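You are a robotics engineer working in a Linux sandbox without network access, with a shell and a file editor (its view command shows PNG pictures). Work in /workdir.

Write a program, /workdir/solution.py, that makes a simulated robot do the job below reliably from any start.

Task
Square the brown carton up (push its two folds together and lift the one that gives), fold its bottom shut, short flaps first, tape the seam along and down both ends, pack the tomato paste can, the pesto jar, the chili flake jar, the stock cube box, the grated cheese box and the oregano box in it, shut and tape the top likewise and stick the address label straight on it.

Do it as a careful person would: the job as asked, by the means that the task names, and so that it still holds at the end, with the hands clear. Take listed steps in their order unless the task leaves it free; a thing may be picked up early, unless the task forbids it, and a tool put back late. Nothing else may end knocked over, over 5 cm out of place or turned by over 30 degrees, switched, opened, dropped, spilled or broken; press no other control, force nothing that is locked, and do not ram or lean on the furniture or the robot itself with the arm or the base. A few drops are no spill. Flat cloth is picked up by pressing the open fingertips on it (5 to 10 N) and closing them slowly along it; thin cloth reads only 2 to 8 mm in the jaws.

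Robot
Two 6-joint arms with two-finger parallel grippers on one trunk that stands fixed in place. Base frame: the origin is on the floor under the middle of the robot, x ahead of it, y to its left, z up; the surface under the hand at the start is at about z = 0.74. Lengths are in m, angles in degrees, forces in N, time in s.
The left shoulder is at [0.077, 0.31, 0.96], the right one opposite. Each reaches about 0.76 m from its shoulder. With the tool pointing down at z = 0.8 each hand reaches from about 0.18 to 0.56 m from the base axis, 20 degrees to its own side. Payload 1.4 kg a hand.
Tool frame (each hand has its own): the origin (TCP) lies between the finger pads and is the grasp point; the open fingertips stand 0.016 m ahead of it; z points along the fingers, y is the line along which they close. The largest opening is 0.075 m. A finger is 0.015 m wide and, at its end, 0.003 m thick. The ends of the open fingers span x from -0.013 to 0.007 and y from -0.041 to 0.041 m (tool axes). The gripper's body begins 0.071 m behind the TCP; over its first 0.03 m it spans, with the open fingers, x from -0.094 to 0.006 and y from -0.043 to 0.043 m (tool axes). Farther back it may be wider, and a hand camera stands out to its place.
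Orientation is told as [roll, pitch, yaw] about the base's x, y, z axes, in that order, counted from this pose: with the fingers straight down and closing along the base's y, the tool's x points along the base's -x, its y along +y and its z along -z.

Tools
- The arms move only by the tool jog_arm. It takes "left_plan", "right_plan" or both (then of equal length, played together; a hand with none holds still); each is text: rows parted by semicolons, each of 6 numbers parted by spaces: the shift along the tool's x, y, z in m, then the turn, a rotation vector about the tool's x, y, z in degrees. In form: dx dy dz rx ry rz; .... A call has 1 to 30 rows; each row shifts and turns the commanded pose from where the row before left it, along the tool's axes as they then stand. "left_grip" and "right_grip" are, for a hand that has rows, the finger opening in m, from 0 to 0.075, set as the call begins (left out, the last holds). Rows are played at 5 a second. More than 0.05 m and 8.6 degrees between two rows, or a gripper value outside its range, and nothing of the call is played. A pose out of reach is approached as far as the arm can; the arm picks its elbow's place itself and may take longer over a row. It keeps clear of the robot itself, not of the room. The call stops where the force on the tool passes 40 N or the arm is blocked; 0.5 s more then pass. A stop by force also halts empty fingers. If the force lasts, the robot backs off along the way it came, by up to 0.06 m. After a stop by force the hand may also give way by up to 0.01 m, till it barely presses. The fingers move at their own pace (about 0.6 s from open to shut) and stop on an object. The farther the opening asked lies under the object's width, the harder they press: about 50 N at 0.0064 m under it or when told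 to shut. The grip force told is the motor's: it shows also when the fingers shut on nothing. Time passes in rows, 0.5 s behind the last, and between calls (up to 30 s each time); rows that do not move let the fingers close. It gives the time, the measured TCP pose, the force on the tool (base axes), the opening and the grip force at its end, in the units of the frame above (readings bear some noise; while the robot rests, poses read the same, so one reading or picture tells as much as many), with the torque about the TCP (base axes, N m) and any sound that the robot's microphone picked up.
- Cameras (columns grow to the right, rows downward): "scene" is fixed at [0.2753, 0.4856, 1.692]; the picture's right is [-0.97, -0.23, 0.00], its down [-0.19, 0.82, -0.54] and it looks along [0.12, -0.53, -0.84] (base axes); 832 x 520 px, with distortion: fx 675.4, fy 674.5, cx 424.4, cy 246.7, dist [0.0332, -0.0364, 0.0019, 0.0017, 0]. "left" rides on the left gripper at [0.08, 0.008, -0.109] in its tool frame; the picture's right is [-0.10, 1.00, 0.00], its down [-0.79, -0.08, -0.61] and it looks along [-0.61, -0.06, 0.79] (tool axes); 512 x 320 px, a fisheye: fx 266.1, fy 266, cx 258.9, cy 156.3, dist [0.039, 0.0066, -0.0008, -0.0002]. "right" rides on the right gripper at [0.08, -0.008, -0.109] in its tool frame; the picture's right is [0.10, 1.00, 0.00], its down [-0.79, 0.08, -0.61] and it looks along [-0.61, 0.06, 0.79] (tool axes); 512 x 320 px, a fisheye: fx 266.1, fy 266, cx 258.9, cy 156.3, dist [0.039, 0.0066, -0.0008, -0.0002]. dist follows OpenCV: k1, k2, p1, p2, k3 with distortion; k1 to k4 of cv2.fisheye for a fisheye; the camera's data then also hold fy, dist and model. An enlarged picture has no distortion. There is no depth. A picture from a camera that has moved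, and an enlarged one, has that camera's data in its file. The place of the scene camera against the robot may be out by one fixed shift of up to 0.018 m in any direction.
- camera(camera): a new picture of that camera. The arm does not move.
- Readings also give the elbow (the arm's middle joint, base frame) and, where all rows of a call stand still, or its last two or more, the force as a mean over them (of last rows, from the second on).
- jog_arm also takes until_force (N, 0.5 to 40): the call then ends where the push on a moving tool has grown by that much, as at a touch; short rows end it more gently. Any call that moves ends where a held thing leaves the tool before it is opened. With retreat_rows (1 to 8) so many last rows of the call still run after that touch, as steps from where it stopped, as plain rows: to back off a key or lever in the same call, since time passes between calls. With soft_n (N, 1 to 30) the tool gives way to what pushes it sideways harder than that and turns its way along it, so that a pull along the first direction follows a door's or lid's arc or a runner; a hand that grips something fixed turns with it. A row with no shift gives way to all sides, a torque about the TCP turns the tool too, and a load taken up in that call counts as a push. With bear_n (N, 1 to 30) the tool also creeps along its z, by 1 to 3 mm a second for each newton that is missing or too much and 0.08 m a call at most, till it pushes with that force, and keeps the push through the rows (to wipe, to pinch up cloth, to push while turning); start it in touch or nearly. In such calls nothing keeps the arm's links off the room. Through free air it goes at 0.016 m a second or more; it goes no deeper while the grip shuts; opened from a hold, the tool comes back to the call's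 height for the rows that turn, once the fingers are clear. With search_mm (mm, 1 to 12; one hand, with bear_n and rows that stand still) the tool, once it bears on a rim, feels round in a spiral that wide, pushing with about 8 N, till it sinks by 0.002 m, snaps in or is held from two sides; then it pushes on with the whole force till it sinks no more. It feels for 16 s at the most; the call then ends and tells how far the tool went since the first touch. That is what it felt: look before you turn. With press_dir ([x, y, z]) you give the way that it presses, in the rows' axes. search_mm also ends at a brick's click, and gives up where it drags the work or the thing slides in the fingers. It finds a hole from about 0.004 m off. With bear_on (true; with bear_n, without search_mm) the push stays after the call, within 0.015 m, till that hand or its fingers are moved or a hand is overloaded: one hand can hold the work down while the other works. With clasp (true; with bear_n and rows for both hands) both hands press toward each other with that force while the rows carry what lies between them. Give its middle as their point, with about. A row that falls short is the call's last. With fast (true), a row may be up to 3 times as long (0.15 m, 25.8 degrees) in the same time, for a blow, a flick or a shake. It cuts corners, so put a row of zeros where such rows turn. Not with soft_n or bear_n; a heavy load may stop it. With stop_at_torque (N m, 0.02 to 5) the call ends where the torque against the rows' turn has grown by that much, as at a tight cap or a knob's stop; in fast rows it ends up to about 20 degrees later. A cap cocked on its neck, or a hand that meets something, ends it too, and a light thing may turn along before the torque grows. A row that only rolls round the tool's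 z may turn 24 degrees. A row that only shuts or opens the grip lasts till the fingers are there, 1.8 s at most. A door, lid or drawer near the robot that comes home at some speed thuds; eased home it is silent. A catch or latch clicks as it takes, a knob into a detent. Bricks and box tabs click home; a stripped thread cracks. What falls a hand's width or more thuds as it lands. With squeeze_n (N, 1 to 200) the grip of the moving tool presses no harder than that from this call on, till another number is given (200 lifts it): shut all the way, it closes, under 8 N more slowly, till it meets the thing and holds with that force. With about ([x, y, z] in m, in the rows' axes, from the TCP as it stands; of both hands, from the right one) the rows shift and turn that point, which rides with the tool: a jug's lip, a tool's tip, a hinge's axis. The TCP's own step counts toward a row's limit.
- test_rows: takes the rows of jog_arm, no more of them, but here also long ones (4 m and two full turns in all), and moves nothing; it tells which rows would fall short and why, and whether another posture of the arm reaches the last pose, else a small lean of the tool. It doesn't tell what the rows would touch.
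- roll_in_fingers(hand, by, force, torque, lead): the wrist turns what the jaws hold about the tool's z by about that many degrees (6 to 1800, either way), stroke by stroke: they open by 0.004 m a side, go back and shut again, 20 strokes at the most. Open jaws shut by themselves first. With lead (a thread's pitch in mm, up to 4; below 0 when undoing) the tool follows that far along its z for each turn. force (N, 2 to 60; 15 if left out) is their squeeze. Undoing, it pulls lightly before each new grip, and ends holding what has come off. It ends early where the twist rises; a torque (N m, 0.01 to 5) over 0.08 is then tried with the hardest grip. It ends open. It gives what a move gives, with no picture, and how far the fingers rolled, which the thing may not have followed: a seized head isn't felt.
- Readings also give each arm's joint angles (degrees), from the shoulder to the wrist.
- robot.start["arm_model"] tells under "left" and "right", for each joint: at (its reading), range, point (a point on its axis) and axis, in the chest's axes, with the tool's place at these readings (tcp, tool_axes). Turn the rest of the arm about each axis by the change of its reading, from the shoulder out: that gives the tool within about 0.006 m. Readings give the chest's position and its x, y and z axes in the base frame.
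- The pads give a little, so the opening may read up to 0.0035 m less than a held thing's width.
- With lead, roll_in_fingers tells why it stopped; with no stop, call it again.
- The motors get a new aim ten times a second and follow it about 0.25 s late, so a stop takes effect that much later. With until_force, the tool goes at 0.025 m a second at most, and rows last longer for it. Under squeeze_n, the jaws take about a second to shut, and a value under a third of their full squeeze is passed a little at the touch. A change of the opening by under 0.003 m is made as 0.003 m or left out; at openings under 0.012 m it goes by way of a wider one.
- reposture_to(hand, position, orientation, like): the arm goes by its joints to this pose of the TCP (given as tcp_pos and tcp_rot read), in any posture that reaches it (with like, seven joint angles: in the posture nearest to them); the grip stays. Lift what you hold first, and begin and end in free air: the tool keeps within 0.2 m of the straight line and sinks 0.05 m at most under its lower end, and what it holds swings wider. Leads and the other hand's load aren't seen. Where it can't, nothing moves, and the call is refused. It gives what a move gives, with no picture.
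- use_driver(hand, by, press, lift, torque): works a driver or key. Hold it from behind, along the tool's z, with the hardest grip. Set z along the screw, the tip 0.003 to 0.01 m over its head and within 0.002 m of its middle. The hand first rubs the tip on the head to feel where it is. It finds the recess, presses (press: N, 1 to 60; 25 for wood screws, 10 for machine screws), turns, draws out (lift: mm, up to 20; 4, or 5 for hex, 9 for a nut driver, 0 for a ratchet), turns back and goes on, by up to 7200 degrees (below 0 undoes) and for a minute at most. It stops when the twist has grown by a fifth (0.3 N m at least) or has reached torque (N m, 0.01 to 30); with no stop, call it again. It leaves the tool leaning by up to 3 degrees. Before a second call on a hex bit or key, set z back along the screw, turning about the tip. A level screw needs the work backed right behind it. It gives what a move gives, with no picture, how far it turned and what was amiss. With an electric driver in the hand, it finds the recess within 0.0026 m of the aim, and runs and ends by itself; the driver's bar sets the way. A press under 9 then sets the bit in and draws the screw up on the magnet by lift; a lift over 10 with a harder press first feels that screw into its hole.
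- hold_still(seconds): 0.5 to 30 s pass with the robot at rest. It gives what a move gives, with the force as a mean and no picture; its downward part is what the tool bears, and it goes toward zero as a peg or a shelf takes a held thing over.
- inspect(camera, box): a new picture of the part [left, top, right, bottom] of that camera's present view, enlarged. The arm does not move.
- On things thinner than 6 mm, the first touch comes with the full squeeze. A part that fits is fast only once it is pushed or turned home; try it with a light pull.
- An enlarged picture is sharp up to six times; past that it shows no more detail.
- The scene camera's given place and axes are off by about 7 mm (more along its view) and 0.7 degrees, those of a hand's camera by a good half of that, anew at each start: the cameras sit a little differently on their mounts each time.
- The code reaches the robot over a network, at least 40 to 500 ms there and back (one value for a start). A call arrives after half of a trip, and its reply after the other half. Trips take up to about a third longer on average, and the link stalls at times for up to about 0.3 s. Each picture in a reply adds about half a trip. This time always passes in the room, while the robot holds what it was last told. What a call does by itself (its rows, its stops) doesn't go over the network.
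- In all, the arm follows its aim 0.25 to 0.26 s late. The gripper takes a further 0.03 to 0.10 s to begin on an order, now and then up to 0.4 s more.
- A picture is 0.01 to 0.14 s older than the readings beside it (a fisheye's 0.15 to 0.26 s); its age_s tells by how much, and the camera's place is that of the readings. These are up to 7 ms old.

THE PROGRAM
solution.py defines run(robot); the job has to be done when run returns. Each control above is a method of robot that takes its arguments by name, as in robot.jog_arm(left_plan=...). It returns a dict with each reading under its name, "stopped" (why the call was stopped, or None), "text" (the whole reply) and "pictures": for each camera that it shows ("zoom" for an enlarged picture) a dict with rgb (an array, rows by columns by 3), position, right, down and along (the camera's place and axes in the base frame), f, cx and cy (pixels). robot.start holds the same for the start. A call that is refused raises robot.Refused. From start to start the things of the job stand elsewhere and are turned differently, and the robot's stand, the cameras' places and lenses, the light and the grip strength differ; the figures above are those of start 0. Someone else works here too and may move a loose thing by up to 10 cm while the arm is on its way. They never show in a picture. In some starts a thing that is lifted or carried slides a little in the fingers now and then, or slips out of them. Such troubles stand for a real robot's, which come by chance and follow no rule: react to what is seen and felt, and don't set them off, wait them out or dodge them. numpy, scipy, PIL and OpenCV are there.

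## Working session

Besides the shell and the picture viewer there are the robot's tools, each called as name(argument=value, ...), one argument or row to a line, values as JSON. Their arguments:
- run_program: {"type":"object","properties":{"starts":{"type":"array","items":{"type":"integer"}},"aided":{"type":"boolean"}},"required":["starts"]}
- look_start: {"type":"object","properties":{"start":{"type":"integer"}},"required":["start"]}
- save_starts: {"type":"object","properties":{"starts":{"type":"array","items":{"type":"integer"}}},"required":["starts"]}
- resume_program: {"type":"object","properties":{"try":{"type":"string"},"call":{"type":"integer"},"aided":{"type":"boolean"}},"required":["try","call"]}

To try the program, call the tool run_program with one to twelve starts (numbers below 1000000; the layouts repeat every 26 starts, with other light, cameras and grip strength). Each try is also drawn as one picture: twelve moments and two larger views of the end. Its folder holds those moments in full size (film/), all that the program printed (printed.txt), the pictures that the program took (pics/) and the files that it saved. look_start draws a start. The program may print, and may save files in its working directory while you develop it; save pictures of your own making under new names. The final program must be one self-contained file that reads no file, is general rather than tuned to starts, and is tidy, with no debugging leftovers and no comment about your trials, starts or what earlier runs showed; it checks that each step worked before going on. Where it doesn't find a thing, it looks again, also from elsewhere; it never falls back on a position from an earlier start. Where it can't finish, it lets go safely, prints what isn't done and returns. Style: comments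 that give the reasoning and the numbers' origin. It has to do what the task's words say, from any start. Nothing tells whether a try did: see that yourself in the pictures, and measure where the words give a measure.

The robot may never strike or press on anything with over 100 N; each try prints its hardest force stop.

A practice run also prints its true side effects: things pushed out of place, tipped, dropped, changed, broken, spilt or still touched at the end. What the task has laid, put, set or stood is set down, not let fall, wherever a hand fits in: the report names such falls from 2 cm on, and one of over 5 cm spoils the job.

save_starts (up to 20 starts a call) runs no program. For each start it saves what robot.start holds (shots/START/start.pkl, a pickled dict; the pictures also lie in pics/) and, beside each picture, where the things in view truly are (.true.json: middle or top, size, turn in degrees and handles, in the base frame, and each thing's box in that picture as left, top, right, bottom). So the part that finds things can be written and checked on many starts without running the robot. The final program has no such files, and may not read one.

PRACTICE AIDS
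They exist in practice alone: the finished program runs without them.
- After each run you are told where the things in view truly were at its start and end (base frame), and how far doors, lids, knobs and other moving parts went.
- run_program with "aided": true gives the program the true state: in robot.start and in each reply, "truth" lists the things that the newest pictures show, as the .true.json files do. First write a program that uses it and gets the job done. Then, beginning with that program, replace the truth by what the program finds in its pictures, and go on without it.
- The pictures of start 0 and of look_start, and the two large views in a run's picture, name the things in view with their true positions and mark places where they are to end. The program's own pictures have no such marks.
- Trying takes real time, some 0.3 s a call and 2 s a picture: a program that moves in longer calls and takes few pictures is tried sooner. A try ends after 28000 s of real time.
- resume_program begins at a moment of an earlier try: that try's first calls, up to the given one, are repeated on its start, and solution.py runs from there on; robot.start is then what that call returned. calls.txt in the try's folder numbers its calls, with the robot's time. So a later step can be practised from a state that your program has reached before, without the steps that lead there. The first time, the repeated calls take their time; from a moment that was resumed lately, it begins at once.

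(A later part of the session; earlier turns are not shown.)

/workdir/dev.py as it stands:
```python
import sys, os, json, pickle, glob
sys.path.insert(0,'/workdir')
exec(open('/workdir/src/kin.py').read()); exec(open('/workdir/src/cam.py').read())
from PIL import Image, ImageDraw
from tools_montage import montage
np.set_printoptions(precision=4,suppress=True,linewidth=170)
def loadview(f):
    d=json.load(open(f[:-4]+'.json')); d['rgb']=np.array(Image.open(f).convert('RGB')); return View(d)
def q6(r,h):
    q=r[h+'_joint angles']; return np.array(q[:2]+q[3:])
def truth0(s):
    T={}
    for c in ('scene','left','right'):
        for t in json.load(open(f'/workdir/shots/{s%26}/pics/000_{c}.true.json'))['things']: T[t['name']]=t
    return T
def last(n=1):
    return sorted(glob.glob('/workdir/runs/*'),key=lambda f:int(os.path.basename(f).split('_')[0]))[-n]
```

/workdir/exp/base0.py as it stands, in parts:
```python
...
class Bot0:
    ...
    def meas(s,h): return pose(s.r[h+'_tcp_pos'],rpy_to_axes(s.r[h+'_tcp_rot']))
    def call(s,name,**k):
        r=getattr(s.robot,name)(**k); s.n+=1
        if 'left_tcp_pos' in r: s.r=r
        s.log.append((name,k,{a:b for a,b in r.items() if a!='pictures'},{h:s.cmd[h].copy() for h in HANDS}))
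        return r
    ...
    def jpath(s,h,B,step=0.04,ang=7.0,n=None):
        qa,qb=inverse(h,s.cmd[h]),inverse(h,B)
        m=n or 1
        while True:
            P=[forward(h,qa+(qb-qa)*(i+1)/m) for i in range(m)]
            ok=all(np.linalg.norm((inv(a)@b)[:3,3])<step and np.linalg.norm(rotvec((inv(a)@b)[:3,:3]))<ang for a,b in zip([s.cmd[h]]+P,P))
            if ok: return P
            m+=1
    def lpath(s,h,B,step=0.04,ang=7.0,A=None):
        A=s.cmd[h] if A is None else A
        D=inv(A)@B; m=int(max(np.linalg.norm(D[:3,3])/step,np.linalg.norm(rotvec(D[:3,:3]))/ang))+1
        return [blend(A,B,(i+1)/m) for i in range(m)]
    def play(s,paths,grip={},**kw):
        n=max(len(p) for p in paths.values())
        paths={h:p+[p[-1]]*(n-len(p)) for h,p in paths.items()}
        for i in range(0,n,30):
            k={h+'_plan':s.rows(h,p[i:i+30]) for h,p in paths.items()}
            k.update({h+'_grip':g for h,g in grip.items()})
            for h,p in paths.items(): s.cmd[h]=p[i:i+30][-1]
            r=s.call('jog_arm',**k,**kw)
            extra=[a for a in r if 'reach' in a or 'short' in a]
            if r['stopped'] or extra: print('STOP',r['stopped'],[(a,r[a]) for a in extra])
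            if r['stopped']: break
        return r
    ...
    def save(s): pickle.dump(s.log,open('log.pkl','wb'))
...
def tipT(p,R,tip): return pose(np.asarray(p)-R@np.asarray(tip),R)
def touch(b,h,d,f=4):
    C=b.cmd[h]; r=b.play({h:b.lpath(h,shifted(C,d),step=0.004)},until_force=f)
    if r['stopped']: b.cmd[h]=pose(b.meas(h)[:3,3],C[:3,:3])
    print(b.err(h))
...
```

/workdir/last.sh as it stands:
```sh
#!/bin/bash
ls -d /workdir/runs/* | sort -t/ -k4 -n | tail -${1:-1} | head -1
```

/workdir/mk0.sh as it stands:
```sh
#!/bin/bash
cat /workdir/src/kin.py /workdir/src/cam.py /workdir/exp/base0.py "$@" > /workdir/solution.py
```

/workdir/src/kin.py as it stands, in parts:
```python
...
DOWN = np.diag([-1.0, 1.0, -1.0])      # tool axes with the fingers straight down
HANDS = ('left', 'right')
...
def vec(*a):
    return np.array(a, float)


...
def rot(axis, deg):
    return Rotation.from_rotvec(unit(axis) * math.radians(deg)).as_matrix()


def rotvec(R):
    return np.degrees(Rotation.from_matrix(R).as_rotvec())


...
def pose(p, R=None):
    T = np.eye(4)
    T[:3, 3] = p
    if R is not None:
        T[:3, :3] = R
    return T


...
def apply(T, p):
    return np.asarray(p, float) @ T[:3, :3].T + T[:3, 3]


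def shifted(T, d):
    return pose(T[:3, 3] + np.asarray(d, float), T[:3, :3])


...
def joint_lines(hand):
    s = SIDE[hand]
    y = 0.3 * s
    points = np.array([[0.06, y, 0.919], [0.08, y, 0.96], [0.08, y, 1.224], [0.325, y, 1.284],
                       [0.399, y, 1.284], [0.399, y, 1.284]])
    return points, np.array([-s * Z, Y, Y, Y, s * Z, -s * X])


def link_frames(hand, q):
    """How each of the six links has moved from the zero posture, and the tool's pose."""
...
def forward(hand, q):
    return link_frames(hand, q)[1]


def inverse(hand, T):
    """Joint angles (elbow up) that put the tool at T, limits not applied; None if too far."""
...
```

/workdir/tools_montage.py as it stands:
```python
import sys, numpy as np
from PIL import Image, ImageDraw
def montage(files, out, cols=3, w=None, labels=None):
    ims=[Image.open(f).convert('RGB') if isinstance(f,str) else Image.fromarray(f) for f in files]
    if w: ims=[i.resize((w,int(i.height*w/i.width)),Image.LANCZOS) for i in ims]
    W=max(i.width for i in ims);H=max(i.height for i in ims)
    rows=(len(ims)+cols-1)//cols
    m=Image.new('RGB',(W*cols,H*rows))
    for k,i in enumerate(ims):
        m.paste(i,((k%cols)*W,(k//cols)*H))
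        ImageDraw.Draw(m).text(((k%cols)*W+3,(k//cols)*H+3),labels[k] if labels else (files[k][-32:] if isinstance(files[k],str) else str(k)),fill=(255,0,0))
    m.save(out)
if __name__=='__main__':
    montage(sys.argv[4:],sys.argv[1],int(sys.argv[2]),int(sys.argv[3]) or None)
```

```bash
cd /workdir; R=$(./last.sh); cut -c1-260 $R/printed.txt | head -18; python3 tools_montage.py tmp/m1.png 3 600 $(ls $R/pics/*.png | tail -6)
```

```text
STOP stopped in row 10 (left hand): the force on the tool changed by as much as was asked; the commanded pose now lies on the row's line, as far along as the tool got []
5 t=7.2 left p=[0.3894 0.1444 0.756 ] dp=[0. 0. 0.] dr=[-0.1  0.  -0.2] dq=[-0.  -0.1  0.1 -0.1 -0.1 -0.2] F=[0.6, 0.0, 1.6] gap=0.0
[0.3894 0.1414 0.74  ]
STOP stopped in row 6 (right hand): the force on the tool changed by as much as was asked; the commanded pose now lies on the row's line, as far along as the tool got []
6 t=9.2 right p=[ 0.3891 -0.2639  0.7811] dp=[0. 0. 0.] dr=[-0.2  0.1  0. ] dq=[ 0.1  0.  -0.1  0.1  0.2  0.1] F=[0.1, -0.3, 0.2] gap=0.075
[ 0.3891 -0.2961  0.7561]
  8 l p=[0.39  0.14  0.756] dp=[0. 0. 0.] dr=[-0. -0. -0.] F=[-4.  2.  1.] g=0.0  8 r p=[ 0.389 -0.261  0.781] dp=[ 0. -1. -0.] dr=[-0.  0.  0.] F=[-1. -1.  1.] g=0.075 | C[0.39, 0.01, 0.742] y-90.0 t0 rw=2 lw=2 bw=178 rbf=-0 rtf=-0 ltf=0 
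  9 l p=[0.39  0.136 0.757] dp=[ 1. -1.  1.] dr=[-0. -0. -0.] F=[ 2. -1.  0.] g=0.0  9 r p=[ 0.389 -0.256  0.781] dp=[-0. -1. -1.] dr=[-0.  0.  0.] F=[-3. -1.  1.] g=0.075 | C[0.39, 0.01, 0.742] y-90.0 t0 rw=2 lw=2 bw=178 rbf=-0 rtf=-0 ltf=0 
  10 l p=[0.39  0.132 0.758] dp=[ 1. -0.  1.] dr=[-0. -0. -0.] F=[-2.  1.  1.] g=0.0  10 r p=[ 0.389 -0.252  0.781] dp=[-0. -1. -1.] dr=[-0.  0.  0.] F=[-1. -0.  2.] g=0.075 | C[0.39, 0.01, 0.742] y-90.0 t0 rw=2 lw=2 bw=178 rbf=-0 rtf=-0 ltf=0 
  11 l p=[0.389 0.128 0.758] dp=[-0. -0.  1.] dr=[-0. -0. -0.] F=[-1.  2.  1.] g=0.0  11 r p=[ 0.389 -0.249  0.781] dp=[ 0. -1. -1.] dr=[-0.  0.  0.] F=[ 0. -1.  1.] g=0.075 | C[0.39, 0.01, 0.742] y-90.0 t0 rw=2 lw=2 bw=178 rbf=-0 rtf=-0 ltf=0 lbf=0 
  12 l p=[0.389 0.125 0.758] dp=[0. 1. 0.] dr=[-0. -0. -0.] F=[-3.  3.  1.] g=0.0  12 r p=[ 0.389 -0.245  0.781] dp=[-0. -1. -1.] dr=[-0.  0.  0.] F=[ 1. -0. -1.] g=0.075 | C[0.39, 0.008, 0.742] y-90.0 t0 rw=2 lw=2 bw=178 rbf=-0 rtf=-0 ltf=0 lbf=0 
  15 l p=[0.39  0.125 0.758] dp=[0. 1. 0.] dr=[ 0. -0. -0.] F=[-2.  2.  1.] g=0.0  15 r p=[ 0.389 -0.244  0.795] dp=[ 0. -1. -2.] dr=[-0.  0.  0.] F=[ 1. -1. -1.] g=0.075 | C[0.39, 0.008, 0.742] y-90.0 t0 rw=2 lw=2 bw=178 rbf=-0 ltf=0 lbf=0 bbf=0 
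  16 l p=[0.39  0.125 0.758] dp=[0. 1. 0.] dr=[ 0. -0. -0.] F=[-1.  2.  1.] g=0.0  16 r p=[ 0.388 -0.242  0.81 ] dp=[-1. -1. -2.] dr=[-0.  0.  0.] F=[ 1. -1. -1.] g=0.075 | C[0.39, 0.008, 0.742] y-90.0 t0 rw=2 lw=2 bw=178 rbf=-0 ltf=0 lbf=0 
  17 l p=[0.39  0.125 0.758] dp=[0. 1. 0.] dr=[ 0. -0. -0.] F=[-1.  1.  1.] g=0.0  17 r p=[ 0.389 -0.238  0.825] dp=[-0. -0. -1.] dr=[-0.  0.  0.] F=[ 0. -1. -2.] g=0.075 | C[0.39, 0.008, 0.742] y-90.0 t0 lw=2 rw=2 bw=178 ltf=0 lbf=0 rbf=-0 
  18 l p=[0.39  0.125 0.758] dp=[0. 1. 0.] dr=[ 0. -0. -0.] F=[-1.  1.  0.] g=0.0  18 r p=[ 0.39  -0.234  0.839] dp=[ 0. -0. -2.] dr=[-0.  0.  0.] F=[ 0. -0. -1.] g=0.075 | C[0.39, 0.008, 0.742] y-90.0 t0 lw=2 rw=2 bw=178 ltf=0 lbf=0 rbf=-0 
  19 l p=[0.39  0.125 0.758] dp=[0. 1. 0.] dr=[ 0. -0. -0.] F=[-0.  1.  1.] g=0.0  19 r p=[ 0.39  -0.227  0.853] dp=[ 1.  1. -2.] dr=[-0. -0.  0.] F=[ 5. -0. -1.] g=0.075 | C[0.39, 0.008, 0.742] y-90.0 t0 lw=2 rw=2 bw=178 ltf=0 lbf=0 rbf=-0 
  20 l p=[0.39  0.125 0.758] dp=[0. 1. 0.] dr=[ 0. -0. -0.] F=[-1.  1.  1.] g=0.0  20 r p=[ 0.39  -0.22   0.865] dp=[ 0.  1. -3.] dr=[-0.  0.  0.] F=[ 1.  1. -2.] g=0.075 | C[0.39, 0.008, 0.742] y-90.0 t0 lw=2 rw=2 ltf=0 lbf=0 bw=178 rbf=-0 
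  21 l p=[0.39  0.125 0.758] dp=[0. 1. 0.] dr=[ 0. -0. -0.] F=[-1.  1.  1.] g=0.0  21 r p=[ 0.39  -0.213  0.878] dp=[ 1.  0. -2.] dr=[-0.  0.  0.] F=[ 1. -1. -1.] g=0.075 | C[0.39, 0.008, 0.742] y-90.0 t0 lw=2 ltf=0 lbf=0 rw=2 bw=178 ftf=0 
```

View /workdir/tmp/m1.png

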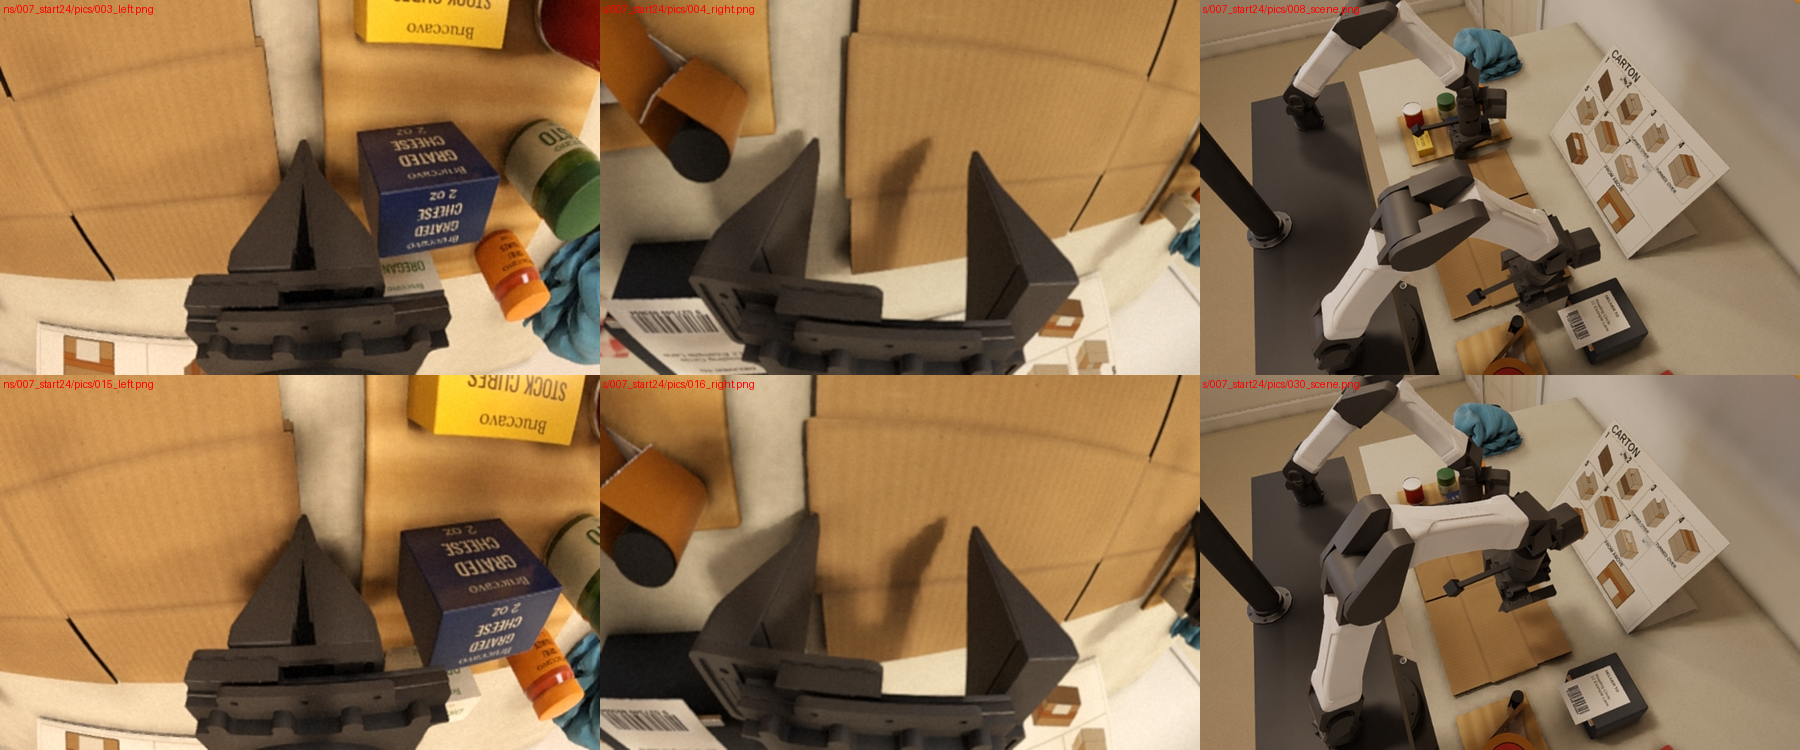

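```bash
cd /workdir; cat >> exp/base0.py <<'E'
import builtins
def print(*a,**k):
    with open('out.txt','a') as f: builtins.print(*a,file=f,**k)
def st(b,*hs):
    for h in hs or HANDS:
        M=b.meas(h);C=b.cmd[h]
        f=lambda v,k=1:','.join('%d'%round(x*k) for x in v)
        print(f"{b.n}{h[0]} p={f(M[:3,3],1000)} dp={f(M[:3,3]-C[:3,3],1000)} dr={f(rotvec(M[:3,:3]@C[:3,:3].T))} F={f(b.r[h+'_wrist_force'])} ",end='')
    print('|',ang(b))
def ang(b):
    T={t['name']:t for t in b.r.get('truth',[])}
    s=''
    if 'brown carton' in T: c=T['brown carton']; s+=f"C{','.join('%d'%round(1000*x) for x in c['centre'])} y{c['yaw']:g} t{c['tilt']} "
    for n,t in sorted(T.items()):
        if 'now' in t and (abs(t['now'])>0.5 or 'wall' in n): s+=''.join(w[0] for w in n.split()[2:])+'=%g '%t['now']
    return s
E
sed -i "s/print('STOP',r\['stopped'\],/print('STOP',(r['stopped'] or '')[:70],/" exp/base0.py
cat > exp/e3.py <<'E'
def run(robot):
    b=Bot0(robot); L,R='left','right'
    RL=DOWN; RR=rot(X,15)@DOWN
    tl=vec(0,-0.003,0.016); tr=vec(0,-0.0375,0.016)
    TL=tipT([0.39,0.142,0.80],RL,tl); TR=tipT([0.39,-0.295,0.80],RR,tr)
    b.play({L:b.jpath(L,shifted(TL,[0,0,0.08])),R:b.jpath(R,shifted(TR,[0,0,0.08]))},grip={L:0,R:0.075})
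    b.play({L:b.lpath(L,shifted(TL,[0,0,-0.04])),R:b.lpath(R,shifted(TR,[0,0,-0.04]))})
    touch(b,L,[0,0,-0.05],8); print(apply(b.meas(L),tl))
    touch(b,R,[0,0,-0.05],8); print(apply(b.meas(R),tr))
    b.call('camera',camera='scene')
    for i in range(5):
        b.play({L:[shifted(b.cmd[L],[0,-0.004,0.0003])],R:[shifted(b.cmd[R],[0,0.004,0.0003])]}); st(b)
    b.call('camera',camera='left');b.call('camera',camera='right')
    C=b.cmd[R].copy()
    for a in range(5,60,5):
        a=math.radians(a)
        b.play({R:[shifted(C,[0,0.17*(1-math.cos(a)),0.17*math.sin(a)])]}); st(b)
    b.call('camera',camera='scene')
    b.save()
E
./mk0.sh exp/e3.py
```

```text
(no output)
```

run_program(
  starts=[24],
  aided=true,
)

```text
start 24: the program ran to its end; ended at 26 s after 24 calls; force stops 0; side effects: parcel left is still touched; picture: runs/008_start24/film.png
truly, at the start (base frame, m): brown carton middle [0.39, 0.01, 0.742], turned -90.0 degrees; tomato paste can middle [0.317, 0.31, 0.78], turned -95.0 degrees; brown carton inside top [0.345, 0.01, 0.828], turned -90.0 degrees; pesto jar middle [0.415, 0.31, 0.782], turned -90.0 degrees; chili flake jar middle [0.513, 0.31, 0.784], turned -85.0 degrees; stock cube box middle [0.317, 0.21, 0.764], turned -91.0 degrees; grated cheese box middle [0.415, 0.21, 0.778], turned -86.0 degrees; oregano box middle [0.513, 0.21, 0.774], turned -92.0 degrees; address label middle [0.504, -0.395, 0.815], turned -90.0 degrees; brown carton front bottom flap middle [0.296, 0.01, 0.742], turned to 0.0 degrees (shut 90.0, open 0.0); brown carton left bottom flap middle [0.3, 0.045, 0.749], turned to 0.0 degrees (shut 90.0, open 0.0); goods board middle [0.415, 0.26, 0.744], turned -90.0 degrees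; brown carton back bottom flap middle [0.296, -0.16, 0.752], turned to 0.0 degrees (shut 90.0, open 0.0); brown carton left wall middle [0.39, 0.045, 0.749], turned to 2.0 degrees (shut 90.0, open 0.0); brown carton right bottom flap middle [0.3, -0.195, 0.745], turned to -0.0 degrees (shut 90.0, open 0.0); brown carton back wall middle [0.39, -0.16, 0.752], turned to 178.0 degrees (shut 90.0, open 0.0)
truly, at the end (base frame, m): brown carton middle [0.39, 0.007, 0.742], turned -90.0 degrees; tomato paste can middle [0.317, 0.31, 0.78], turned -95.0 degrees; brown carton inside top [0.345, 0.007, 0.828], turned -90.0 degrees; pesto jar middle [0.415, 0.31, 0.782], turned -90.0 degrees; chili flake jar middle [0.513, 0.31, 0.784], turned -85.0 degrees; stock cube box middle [0.317, 0.21, 0.764], turned -91.0 degrees; grated cheese box middle [0.415, 0.21, 0.778], turned -86.0 degrees; oregano box middle [0.513, 0.21, 0.774], turned -92.0 degrees; address label middle [0.504, -0.395, 0.815], turned -90.0 degrees; brown carton left wall middle [0.39, 0.042, 0.749], turned to 2.0 degrees (shut 90.0, open 0.0); brown carton left top flap middle [0.479, 0.043, 0.749], turned to 0.0 degrees (shut 90.0, open 0.0); brown carton left bottom flap middle [0.3, 0.042, 0.749], turned to 0.0 degrees (shut 90.0, open 0.0); goods board middle [0.415, 0.26, 0.744], turned -90.0 degrees; brown carton front top flap middle [0.483, 0.008, 0.742], turned to 0.0 degrees (shut 90.0, open 0.0); brown carton front bottom flap middle [0.296, 0.007, 0.742], turned to 0.0 degrees (shut 90.0, open 0.0); brown carton back wall middle [0.39, -0.163, 0.752], turned to 178.0 degrees (shut 90.0, open 0.0)
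truly, parts that move: brown carton front bottom flap turns from 90 (shut) to 0 (open) degrees: 0 at the start, 0 to 0 on the way, 0 at the end; brown carton left bottom flap turns from 90 (shut) to 0 (open) degrees: 0 at the start, 0 to 0 on the way, 0 at the end; brown carton back bottom flap turns from 90 (shut) to 0 (open) degrees: 0 at the start, 0 to 0 on the way, 0 at the end; brown carton left wall turns from 90 (shut) to 0 (open) degrees: 2 at the start, 2 to 2 on the way, 2 at the end; brown carton right bottom flap turns from 90 (shut) to 0 (open) degrees: -0 at the start, -0 to -0 on the way, -0 at the end; brown carton back wall turns from 90 (shut) to 0 (open) degrees: 178 at the start, 178 to 178 on the way, 178 at the end; brown carton right wall turns from 90 (shut) to 0 (open) degrees: 2 at the start, 2 to 2 on the way, 2 at the end; brown carton right top flap turns from 90 (shut) to 0 (open) degrees: -0 at the start, -0 to -0 on the way, -0 at the end
```

```bash
cd /workdir; R=$(./last.sh); cut -c1-200 $R/out.txt; python3 tools_montage.py tmp/m1.png 3 500 $(ls $R/pics/*.png | tail -3)
```

```text
STOP stopped in row 8 (left hand): the force on the tool changed by as much []
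3 t=6.0 left p=[0.3891 0.1442 0.756 ] dp=[0. 0. 0.] dr=[-0.1  0.  -0.2] dq=[-0.1 -0.   0.  -0.1 -0.1 -0.3] F=[1.0, -0.5, 1.6] gap=0.0
[0.3891 0.1412 0.74  ]
STOP stopped in row 4 (right hand): the force on the tool changed by as muc []
4 t=7.7 right p=[ 0.3894 -0.2647  0.7802] dp=[0. 0. 0.] dr=[-0.5 -0.1  0.1] dq=[ 0.2 -0.1  0.2 -0.1  0.5  0.1] F=[-0.5, 0.8, 2.0] gap=0.075
[ 0.3895 -0.297   0.7553]
6l p=390,140,757 dp=1,0,0 dr=0,0,0 F=-2,1,0 6r p=389,-261,780 dp=0,0,-1 dr=-1,0,0 F=-4,0,2 | C390,10,742 y-90 t0 bw=178 lw=2 rw=2 
7l p=390,135,757 dp=1,-1,1 dr=0,0,0 F=-2,2,1 7r p=389,-257,780 dp=0,0,-1 dr=-1,0,0 F=1,-1,0 | C390,10,742 y-90 t0 bw=178 lw=2 rw=2 
8l p=390,132,757 dp=1,0,0 dr=0,0,0 F=-2,1,-1 8r p=389,-253,780 dp=0,0,-1 dr=-1,0,0 F=0,0,-1 | C390,10,742 y-90 t0 bw=178 lw=2 rw=2 
9l p=390,128,758 dp=1,0,1 dr=0,0,0 F=-2,1,1 9r p=389,-249,780 dp=-1,-1,-2 dr=-1,0,0 F=-1,0,-2 | C390,10,742 y-90 t0 bw=178 lw=2 rw=2 
10l p=390,125,758 dp=1,1,1 dr=0,0,0 F=-1,1,0 10r p=389,-245,780 dp=-1,0,-2 dr=-1,0,0 F=0,0,-1 | C390,8,742 y-90 t0 bw=178 lw=2 rw=2 
13l p=390,125,758 dp=1,1,1 dr=0,0,0 F=-1,2,0 13r p=389,-244,795 dp=-1,0,-2 dr=0,0,0 F=4,1,-2 | C390,7,742 y-90 t0 bw=178 lw=2 rw=2 
14l p=390,125,758 dp=1,1,1 dr=0,0,0 F=-2,2,1 14r p=389,-242,809 dp=-1,0,-2 dr=0,0,0 F=2,1,-2 | C390,7,742 y-90 t0 bw=178 lw=2 rw=2 
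15l p=390,125,758 dp=1,1,1 dr=0,0,0 F=-1,0,0 15r p=389,-238,824 dp=0,1,-2 dr=0,0,0 F=1,-1,-1 | C390,7,742 y-90 t0 bw=178 lw=2 rw=2 
16l p=390,125,758 dp=0,1,1 dr=0,0,0 F=-1,1,1 16r p=389,-234,838 dp=-1,1,-2 dr=0,0,0 F=3,0,-1 | C390,7,742 y-90 t0 bw=178 lw=2 rw=2 
17l p=390,125,758 dp=0,1,1 dr=0,0,0 F=-1,0,0 17r p=389,-227,852 dp=-1,2,-2 dr=0,0,0 F=2,0,-1 | C390,7,742 y-90 t0 bw=178 lw=2 rw=2 
18l p=390,125,758 dp=0,1,1 dr=0,0,0 F=-1,1,0 18r p=389,-221,864 dp=0,1,-2 dr=0,0,0 F=2,1,-2 | C390,7,742 y-90 t0 bw=178 lw=2 rw=2 
19l p=390,125,758 dp=0,1,1 dr=0,0,0 F=-1,1,0 19r p=389,-212,877 dp=0,2,-2 dr=0,0,0 F=-1,0,-1 | C390,7,742 y-90 t0 bw=178 lw=2 rw=2 
20l p=390,125,758 dp=0,1,1 dr=0,0,0 F=0,0,0 20r p=389,-203,889 dp=-1,2,-2 dr=0,0,0 F=1,-1,-2 | C390,7,742 y-90 t0 bw=178 lw=2 rw=2 
21l p=390,125,758 dp=0,1,1 dr=0,0,0 F=-1,1,0 21r p=389,-193,900 dp=0,2,-2 dr=0,0,0 F=0,0,0 | C390,7,742 y-90 t0 bw=178 lw=2 rw=2 
22l p=390,125,758 dp=0,1,1 dr=0,0,0 F=0,1,0 22r p=388,-182,910 dp=-1,2,-2 dr=0,0,0 F=-4,-1,-1 | C390,7,742 y-90 t0 bw=178 lw=2 
23l p=390,125,758 dp=0,1,1 dr=0,0,0 F=1,0,0 23r p=389,-170,919 dp=0,2,-2 dr=0,0,0 F=-2,0,0 | C390,7,742 y-90 t0 bw=178 lw=2 
```

View /workdir/tmp/m1.png

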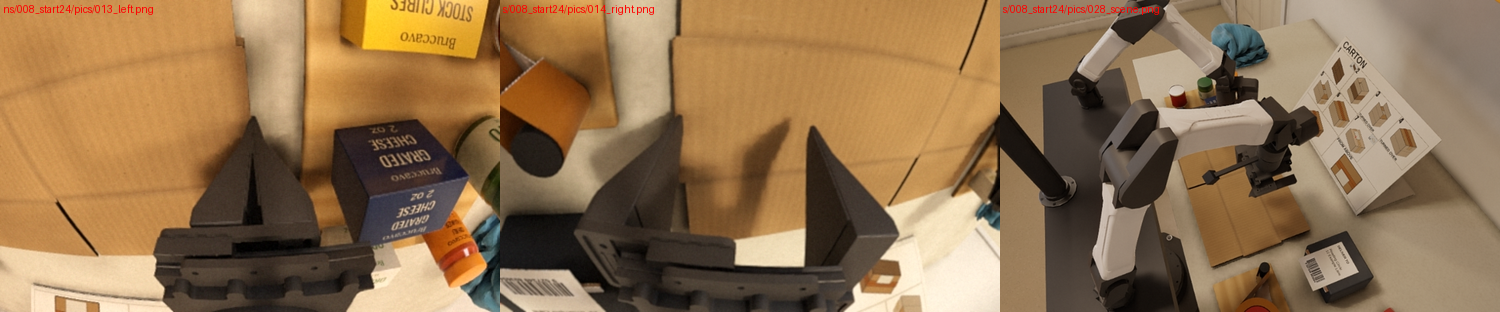

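```bash
cd /workdir; sed -i 's/RR=rot(X,15)@DOWN/RR=rot(X,12)@DOWN/; s/TR=tipT(\[0.39,-0.295,0.80\]/TR=tipT([0.37,-0.29,0.80]/; s/TL=tipT(\[0.39,0.142,0.80\]/TL=tipT([0.37,0.137,0.80]/; s/for i in range(5):/for i in range(4):/; s/range(5,60,5)/range(5,70,8)/' exp/e3.py; ./mk0.sh exp/e3.py
```

```text
(no output)
```

run_program(
  starts=[24],
  aided=true,
)

```text
start 24: the program ran to its end; ended at 23 s after 21 calls; force stops 0; side effects: parcel right is still touched; parcel goods is still touched; parcel left is still touched; picture: runs/009_start24/film.png
truly, at the start (base frame, m): brown carton middle [0.39, 0.01, 0.742], turned -90.0 degrees; tomato paste can middle [0.317, 0.31, 0.78], turned -95.0 degrees; brown carton inside top [0.345, 0.01, 0.828], turned -90.0 degrees; pesto jar middle [0.415, 0.31, 0.782], turned -90.0 degrees; chili flake jar middle [0.513, 0.31, 0.784], turned -85.0 degrees; stock cube box middle [0.317, 0.21, 0.764], turned -91.0 degrees; grated cheese box middle [0.415, 0.21, 0.778], turned -86.0 degrees; oregano box middle [0.513, 0.21, 0.774], turned -92.0 degrees; address label middle [0.504, -0.395, 0.815], turned -90.0 degrees; brown carton front bottom flap middle [0.296, 0.01, 0.742], turned to 0.0 degrees (shut 90.0, open 0.0); brown carton left bottom flap middle [0.3, 0.045, 0.749], turned to 0.0 degrees (shut 90.0, open 0.0); goods board middle [0.415, 0.26, 0.744], turned -90.0 degrees; brown carton back bottom flap middle [0.296, -0.16, 0.752], turned to 0.0 degrees (shut 90.0, open 0.0); brown carton left wall middle [0.39, 0.045, 0.749], turned to 2.0 degrees (shut 90.0, open 0.0); brown carton right bottom flap middle [0.3, -0.195, 0.745], turned to -0.0 degrees (shut 90.0, open 0.0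); brown carton back wall middle [0.39, -0.16, 0.752], turned to 178.0 degrees (shut 90.0, open 0.0)
truly, at the end (base frame, m): brown carton middle [0.384, 0.044, 0.79], turned -90.0 degrees; tomato paste can middle [0.317, 0.311, 0.78], turned -95.0 degrees; brown carton inside top [0.34, 0.08, 0.87], turned -90.0 degrees; pesto jar middle [0.415, 0.311, 0.782], turned -90.0 degrees; chili flake jar middle [0.513, 0.311, 0.784], turned -85.0 degrees; stock cube box middle [0.317, 0.211, 0.764], turned -91.0 degrees; grated cheese box middle [0.415, 0.211, 0.778], turned -86.0 degrees; oregano box middle [0.513, 0.211, 0.774], turned -92.0 degrees; address label middle [0.504, -0.395, 0.815], turned -90.0 degrees; brown carton right wall middle [0.383, -0.142, 0.876], turned to 2.0 degrees (shut 90.0, open 0.0); brown carton left wall middle [0.384, 0.079, 0.782], turned to 2.0 degrees (shut 90.0, open 0.0); brown carton right bottom flap middle [0.293, -0.141, 0.876], turned to -0.0 degrees (shut 90.0, open 0.0); brown carton back wall middle [0.384, -0.107, 0.868], turned to 178.0 degrees (shut 90.0, open 0.0); brown carton left bottom flap middle [0.294, 0.08, 0.783], turned to 0.0 degrees (shut 90.0, open 0.0); goods board middle [0.415, 0.261, 0.744], turned -90.0 degrees; brown carton back bottom flap middle [0.29, -0.106, 0.869], turned to 0.0 degrees (shut 90.0, open 0.0)
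truly, parts that move: brown carton front bottom flap turns from 90 (shut) to 0 (open) degrees: 0 at the start, 0 to 0 on the way, 0 at the end; brown carton left bottom flap turns from 90 (shut) to 0 (open) degrees: 0 at the start, 0 to 0 on the way, 0 at the end; brown carton back bottom flap turns from 90 (shut) to 0 (open) degrees: 0 at the start, 0 to 0 on the way, 0 at the end; brown carton left wall turns from 90 (shut) to 0 (open) degrees: 2 at the start, 2 to 2 on the way, 2 at the end; brown carton right bottom flap turns from 90 (shut) to 0 (open) degrees: -0 at the start, -0 to -0 on the way, -0 at the end; brown carton back wall turns from 90 (shut) to 0 (open) degrees: 178 at the start, 178 to 178 on the way, 178 at the end; brown carton right wall turns from 90 (shut) to 0 (open) degrees: 2 at the start, 2 to 2 on the way, 2 at the end; brown carton right top flap turns from 90 (shut) to 0 (open) degrees: -0 at the start, -0 to -0 on the way, -0 at the end
```

```bash
cd /workdir; R=$(./last.sh); cut -c1-200 $R/out.txt; python3 tools_montage.py tmp/m1.png 3 500 $(ls $R/pics/*.png | tail -3)
```

```text
STOP stopped in row 8 (left hand): the force on the tool changed by as much []
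3 t=6.0 left p=[0.369  0.1391 0.756 ] dp=[0. 0. 0.] dr=[-0.1  0.1 -0.2] dq=[-0.   0.  -0.   0.1 -0.1 -0.2] F=[1.8, -1.1, 1.8] gap=0.0
[0.369  0.1361 0.74  ]
STOP stopped in row 8 (right hand): the force on the tool changed by as muc []
4 t=8.4 right p=[ 0.3696 -0.2571  0.7632] dp=[0. 0. 0.] dr=[-0.2  0.1 -0.3] dq=[ 0.1  0.1 -0.1 -0.   0.2  0.3] F=[1.4, 0.3, 1.3] gap=0.075
[ 0.3694 -0.2905  0.7399]
6l p=370,135,757 dp=1,0,0 dr=0,0,0 F=-3,2,0 6r p=369,-256,763 dp=0,-3,-1 dr=-1,0,0 F=2,-1,0 | C390,10,742 y-90 t0 bw=178 lw=2 
7l p=370,132,757 dp=1,1,1 dr=0,0,0 F=-2,2,1 7r p=369,-250,763 dp=-1,-1,-1 dr=-1,0,0 F=-3,-1,2 | C390,10,742 y-90 t0 bw=178 lw=2 
8l p=370,128,758 dp=1,0,1 dr=0,0,0 F=-2,1,2 8r p=370,-247,764 dp=0,-2,0 dr=-1,0,0 F=0,0,0 | C390,10,742 y-90 t0 bw=178 lw=2 
9l p=369,126,758 dp=0,3,1 dr=1,0,-1 F=-2,2,1 9r p=370,-244,764 dp=0,-3,-1 dr=-1,0,0 F=1,-2,-2 | C389,9,742 y-90 t0 bw=178 lw=2 
12l p=369,126,758 dp=0,3,1 dr=1,0,-1 F=-2,3,0 12r p=370,-244,777 dp=0,-3,-2 dr=-1,0,0 F=0,-1,-1 | C389,9,746 y-90 t2 bw=178 lw=2 
13l p=369,127,758 dp=0,4,1 dr=1,0,-1 F=-2,3,1 13r p=370,-241,800 dp=0,-4,-2 dr=-1,0,0 F=0,-1,-2 | C389,11,752 y-90 t5 bw=178 lw=2 
14l p=368,128,758 dp=-1,5,1 dr=1,0,-1 F=-2,4,2 14r p=369,-236,823 dp=-1,-7,-2 dr=-2,0,0 F=1,-3,-2 | C389,13,759 y-90 t8 bw=178 lw=2 
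15l p=368,131,758 dp=-1,8,1 dr=2,0,-1 F=-2,3,0 15r p=369,-228,844 dp=-1,-9,-3 dr=-3,0,0 F=0,-4,-2 | C388,17,766 y-90 t11 bw=178 lw=2 
16l p=367,135,758 dp=-2,12,1 dr=3,0,-1 F=-1,4,1 16r p=369,-219,863 dp=-1,-12,-3 dr=-4,0,0 F=1,-4,-1 | C388,22,771 y-90 t14 bw=178 lw=2 
17l p=366,140,758 dp=-3,16,1 dr=4,0,-1 F=0,7,-1 17r p=367,-207,882 dp=-2,-16,-3 dr=-5,0,1 F=-1,-7,0 | C387,29,777 y-90 t17 bw=178 lw=2 
18l p=365,145,758 dp=-4,22,1 dr=6,1,-2 F=1,6,-2 18r p=367,-195,897 dp=-3,-22,-3 dr=-7,0,1 F=0,-9,0 | C386,36,782 y-90 t19 bw=178 lw=2 
19l p=364,149,758 dp=-5,26,1 dr=7,1,-2 F=0,8,-1 19r p=365,-183,911 dp=-5,-30,-2 dr=-9,0,1 F=-4,-12,3 | C385,42,787 y-90 t22 bw=178 lw=2 
20l p=364,149,758 dp=-5,26,1 dr=7,1,-2 F=1,9,-2 20r p=362,-174,921 dp=-8,-42,-2 dr=-12,1,2 F=2,-14,5 | C384,44,790 y-90 t24 bw=178 lw=2 
```

View /workdir/tmp/m1.png

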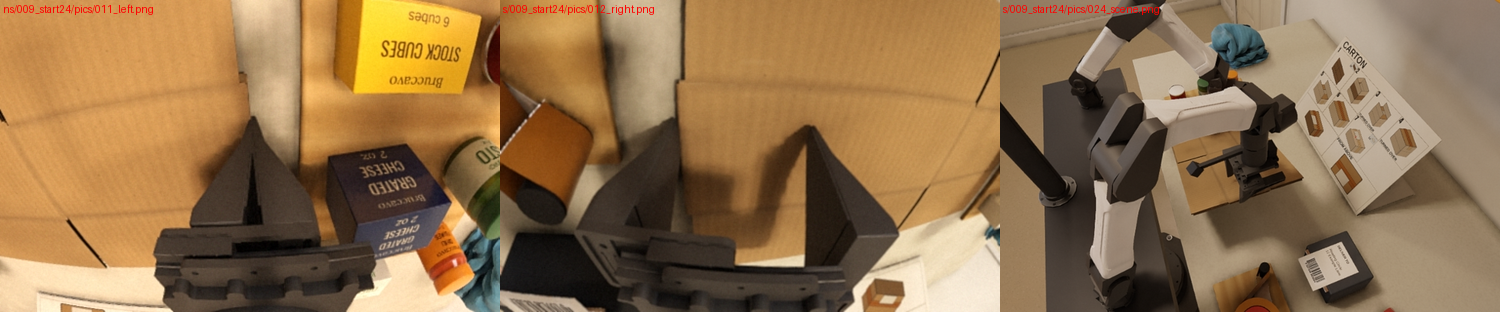

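```bash
cd /workdir; cat >> src/kin.py <<'E'


def jacobian(hand, q, point):
    """Rows: speed of a point that rides with the tool, then the tool's turning speed, per joint (rad)."""
    points, dirs = joint_lines(hand)
    J = np.zeros((6, 6))
    for i, F in enumerate(link_frames(hand, q)[0]):
        a = F[:3, :3] @ dirs[i]
        J[:3, i], J[3:, i] = np.cross(a, point - apply(F, points[i])), a
    return J
E
python3 - <<'E'
exec(open('/workdir/dev.py').read())
L=pickle.load(open(last()+'/log.pkl','rb'))
for h in HANDS:
  for name,k,r,cmd in L[12:20:1]:
    if name!='jog_arm': continue
    q=q6(r,h); dq=q-inverse(h,cmd[h]); J=jacobian(h,q,np.array(r[h+'_tcp_pos']))
    tau=J.T@np.r_[r[h+'_wrist_force'],r[h+'_moment']]
    if np.abs(dq).max()>3: print(h,dq.round(1),tau.round(2),(tau/np.radians(dq)).round(0))
print(L[-2][2]['text'])
E
```

```text
left [-0.3 -0.   0.   2.2  3.7 -1.4] [-2.13  0.92  1.29  0.58  1.02 -0.3 ] [  385. -1128.  1744.    15.    16.    12.]
left [-0.4  0.1  0.1  2.8  4.8 -1.7] [-2.02  0.94  0.87  0.24  1.04 -0.26] [ 278. 1010.  351.    5.   12.    9.]
left [-0.4  0.2  0.1  3.2  5.7 -2. ] [-2.37  1.24  1.73  0.85  1.36 -0.35] [326. 462. 696.  15.  14.  10.]
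left [-0.4  0.2  0.1  3.2  5.9 -2.1] [-2.99  1.32  1.51  0.61  1.46 -0.39] [411. 495. 610.  11.  14.  10.]
right [-0.2  0.1  0.3  0.3  3.5 -0.7] [-1.48  0.23 -0.02 -0.22  0.89 -0.22] [426. 117.  -5. -40.  14.  18.]
right [-0.1  0.1  0.   1.3  4.7 -0.9] [-1.96  0.04  0.56  0.43  1.1  -0.29] [834.  35. 736.  19.  13.  19.]
right [-0.3  0.2 -0.   2.   6.2 -1.3] [-2.69  0.06  0.57  0.46  1.56 -0.37] [  544.    19. -6066.    13.    14.    17.]
right [-0.5 -0.  -0.   3.3  8.  -1.8] [-3.23 -0.53  1.66  1.95  1.87 -0.47] [  403.   857. -2192.    33.    13.    15.]
right [-0.6  0.  -0.2  5.6 11.1 -2.5] [-4.58 -1.47 -0.11  1.1   2.54 -0.53] [  463. -2295.    28.    11.    13.    12.]
t: 22.7
left_tcp_pos: [0.3643, 0.1493, 0.7577]
left_tcp_rot: [6.8, 0.8, -1.8]
left_wrist_force: [1.2, 9.2, -2.2]
left_moment: [0.0, 0.02, 0.01]
left_finger_gap: 0.0
left_finger_force: 43.6
left_joint angles: [26.2, 42.5, 0.0, 100.2, 40.8, 95.9, 24.5]
left_elbow: [0.2381, 0.213, 1.1551]
right_tcp_pos: [0.3615, -0.1744, 0.9213]
right_tcp_rot: [-0.2, 1.1, 1.5]
right_wrist_force: [1.7, -14.2, 5.4]
right_moment: [-0.31, -0.05, -0.09]
right_finger_gap: 0.075
right_finger_force: 0.4
right_joint angles: [20.1, 23.2, 0.0, 90.2, 67.7, 89.9, 18.6]
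right_elbow: [0.1761, -0.257, 1.203]
right joints allow a turn about the tool's z of: [100.0, -140.0]
chest position: [0.0001, -0.0003, 0.9601]
chest axes: [[1.0, 0.0, 0.0], [0.0, 1.0, 0.0001], [0.0, -0.0001, 1.0]]
```

```bash
cd /workdir; cat >> exp/base0.py <<'E'
KP=vec(400,400,400,12,12,12)
def ff(h,T,F,tip=(0,0,0.016),M=(0,0,0)):
    q=inverse(h,T); J=jacobian(h,q,apply(T,tip))
    return forward(h,q+np.degrees(J.T@np.r_[F,M]/KP))
def resume(robot,run,n):
    b=Bot0(robot); L=pickle.load(open(f'/workdir/runs/{run}/log.pkl','rb'))
    b.log=L[:n]; b.n=n; b.cmd={h:L[n-1][3][h].copy() for h in HANDS}; b.r=dict(L[n-1][2]); return b
E
cat > exp/e4.py <<'E'
def run(robot):
    b=resume(robot,'009_start24',9); L,R='left','right'
    tl=vec(0,-0.003,0.016); tr=vec(0,-0.0375,0.016)
    A={h:pose(b.meas(h)[:3,3],b.cmd[h][:3,:3]) for h in HANDS}
    for F in (5,10,15,20,25,30):
        b.play({L:[ff(L,A[L],[0,-F,-1],tl)],R:[ff(R,A[R],[0,F,0],tr)]}); st(b)
        if F>=15:
            for dz in (0.008,0.016):
                b.play({R:[ff(R,shifted(A[R],[0,0.001,dz]),[0,F,0],tr)]}); st(b)
            b.play({R:[ff(R,A[R],[0,F,0],tr)]})
    b.call('camera',camera='scene')
    b.save()
E
./mk0.sh exp/e4.py
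```

```text
(no output)
```

resume_program(
  try="runs/009_start24",
  call=9,
  aided=true,
)

```text
start 24: the program ran to its end; ended at 32 s after 19 calls; force stops 0; side effects: parcel right is still touched; parcel left is still touched; picture: runs/010_start24/film.png
truly, at the start (base frame, m): brown carton middle [0.39, 0.01, 0.742], turned -90.0 degrees; tomato paste can middle [0.317, 0.31, 0.78], turned -95.0 degrees; brown carton inside top [0.345, 0.01, 0.828], turned -90.0 degrees; pesto jar middle [0.415, 0.31, 0.782], turned -90.0 degrees; chili flake jar middle [0.513, 0.31, 0.784], turned -85.0 degrees; stock cube box middle [0.317, 0.21, 0.764], turned -91.0 degrees; grated cheese box middle [0.415, 0.21, 0.778], turned -86.0 degrees; oregano box middle [0.513, 0.21, 0.774], turned -92.0 degrees; address label middle [0.504, -0.395, 0.815], turned -90.0 degrees; brown carton front bottom flap middle [0.296, 0.01, 0.742], turned to 0.0 degrees (shut 90.0, open 0.0); brown carton left bottom flap middle [0.3, 0.045, 0.749], turned to 0.0 degrees (shut 90.0, open 0.0); goods board middle [0.415, 0.26, 0.744], turned -90.0 degrees; brown carton back bottom flap middle [0.296, -0.16, 0.752], turned to 0.0 degrees (shut 90.0, open 0.0); brown carton left wall middle [0.39, 0.045, 0.749], turned to 2.0 degrees (shut 90.0, open 0.0); brown carton right bottom flap middle [0.3, -0.195, 0.745], turned to -0.0 degrees (shut 90.0, open 0.0); brown carton back wall middle [0.39, -0.16, 0.752], turned to 178.0 degrees (shut 90.0, open 0.0)
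truly, at the end (base frame, m): brown carton middle [0.393, 0.011, 0.742], turned -89.0 degrees; tomato paste can middle [0.317, 0.31, 0.78], turned -95.0 degrees; brown carton inside top [0.348, 0.011, 0.829], turned -89.0 degrees; pesto jar middle [0.415, 0.31, 0.782], turned -90.0 degrees; chili flake jar middle [0.513, 0.31, 0.784], turned -85.0 degrees; stock cube box middle [0.317, 0.21, 0.764], turned -91.0 degrees; grated cheese box middle [0.415, 0.21, 0.778], turned -86.0 degrees; oregano box middle [0.513, 0.21, 0.774], turned -92.0 degrees; address label middle [0.504, -0.395, 0.815], turned -90.0 degrees; brown carton right bottom flap middle [0.306, -0.195, 0.745], turned to -0.0 degrees (shut 90.0, open 0.0); brown carton back wall middle [0.395, -0.159, 0.752], turned to 178.0 degrees (shut 90.0, open 0.0); brown carton left wall middle [0.393, 0.046, 0.749], turned to 2.0 degrees (shut 90.0, open 0.0); brown carton left bottom flap middle [0.303, 0.045, 0.749], turned to 0.0 degrees (shut 90.0, open 0.0); brown carton back bottom flap middle [0.301, -0.16, 0.752], turned to 0.0 degrees (shut 90.0, open 0.0); brown carton right top flap middle [0.485, -0.193, 0.745], turned to -0.0 degrees (shut 90.0, open 0.0); goods board middle [0.415, 0.26, 0.744], turned -90.0 degrees
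truly, parts that move: brown carton front bottom flap turns from 90 (shut) to 0 (open) degrees: 0 at the start, 0 to 0 on the way, 0 at the end; brown carton left bottom flap turns from 90 (shut) to 0 (open) degrees: 0 at the start, 0 to 0 on the way, 0 at the end; brown carton back bottom flap turns from 90 (shut) to 0 (open) degrees: 0 at the start, 0 to 0 on the way, 0 at the end; brown carton left wall turns from 90 (shut) to 0 (open) degrees: 2 at the start, 2 to 2 on the way, 2 at the end; brown carton right bottom flap turns from 90 (shut) to 0 (open) degrees: -0 at the start, -0 to -0 on the way, -0 at the end; brown carton back wall turns from 90 (shut) to 0 (open) degrees: 178 at the start, 178 to 178 on the way, 178 at the end; brown carton right wall turns from 90 (shut) to 0 (open) degrees: 2 at the start, 2 to 2 on the way, 2 at the end; brown carton right top flap turns from 90 (shut) to 0 (open) degrees: -0 at the start, -0 to -0 on the way, -0 at the end
```

```bash
cd /workdir; R=$(./last.sh); echo $R; cut -c1-200 $R/out.txt; tail -3 $R/calls.txt
```

```text
/workdir/runs/010_start24
10l p=369,125,758 dp=-5,16,-1 dr=4,1,-1 F=2,4,1 10r p=370,-243,764 dp=0,-13,-3 dr=-4,0,0 F=2,-4,0 | C389,9,742 y-90 t0 bw=178 lw=2 rw=2 
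11l p=370,123,758 dp=-10,32,-3 dr=9,2,-1 F=-5,11,2 11r p=370,-242,764 dp=0,-26,-7 dr=-8,0,1 F=-1,-10,0 | C390,9,742 y-90 t0 bw=178 lw=2 rw=2 
12l p=370,122,758 dp=-14,48,-7 dr=13,2,-2 F=-2,16,-1 12r p=371,-240,764 dp=0,-39,-13 dr=-12,-1,1 F=1,-14,0 | C391,9,742 y-90 t0 bw=178 lw=2 rw=2 
13l p=370,122,758 dp=-14,48,-7 dr=13,2,-2 F=-1,15,0 13r p=372,-240,771 dp=1,-39,-14 dr=-12,-1,1 F=-2,-16,1 | C391,9,744 y-90 t1 bw=178 lw=2 rw=2 
14l p=371,122,758 dp=-14,48,-7 dr=13,2,-2 F=-2,14,0 14r p=372,-240,778 dp=1,-39,-15 dr=-12,-1,1 F=1,-15,-1 | C391,9,746 y-90 t2 bw=178 lw=2 rw=2 
16l p=372,120,758 dp=-18,63,-12 dr=17,2,-2 F=-5,22,2 16r p=373,-239,764 dp=2,-50,-19 dr=-16,-2,2 F=1,-20,1 | C392,9,742 y-90 t0 bw=178 lw=2 rw=2 
17l p=372,120,758 dp=-17,63,-12 dr=17,2,-3 F=-2,20,0 17r p=373,-239,772 dp=2,-51,-20 dr=-16,-2,2 F=3,-18,-2 | C392,9,744 y-90 t1 bw=178 lw=2 rw=2 
18l p=372,120,758 dp=-17,63,-12 dr=17,2,-3 F=-3,21,-1 18r p=373,-239,779 dp=2,-51,-20 dr=-16,-2,2 F=1,-19,-1 | C392,9,746 y-90 t2 bw=178 lw=2 rw=2 
20l p=372,119,758 dp=-21,78,-19 dr=21,3,-3 F=-5,26,2 20r p=374,-238,765 dp=3,-62,-26 dr=-20,-2,2 F=2,-24,1 | C392,9,742 y-89 t0 bw=178 lw=2 rw=2 
21l p=372,119,758 dp=-21,78,-19 dr=21,3,-3 F=-3,25,2 21r p=374,-238,772 dp=2,-62,-27 dr=-20,-2,2 F=2,-24,-2 | C392,9,744 y-90 t1 bw=178 lw=2 rw=2 
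22l p=372,119,758 dp=-21,78,-19 dr=21,3,-3 F=-2,24,2 22r p=374,-238,780 dp=3,-62,-27 dr=-20,-3,2 F=4,-23,-2 | C392,9,746 y-90 t2 bw=178 lw=2 rw=2 
STOP stopped in row 1 (right hand): the arm was blocked (hand on something  []
24l p=368,127,758 dp=-28,102,-27 dr=28,3,-3 F=1,0,-1 24r p=373,-245,764 dp=2,-81,-36 dr=-27,-3,4 F=1,0,0 | C392,9,742 y-89 t0 bw=178 lw=2 rw=2 
25l p=369,126,758 dp=-27,101,-27 dr=28,3,-3 F=1,2,0 25r p=373,-242,769 dp=2,-79,-38 dr=-27,-3,3 F=0,-3,-1 | C393,10,743 y-90 t1 bw=178 lw=2 rw=2 
26l p=369,128,758 dp=-27,102,-27 dr=28,3,-3 F=0,2,0 26r p=373,-240,776 dp=2,-77,-40 dr=-27,-4,3 F=2,-5,-2 | C393,12,745 y-90 t2 bw=178 lw=2 rw=2 
26 30.4 s jog_arm
27 31.4 s jog_arm
28 31.7 s camera
```

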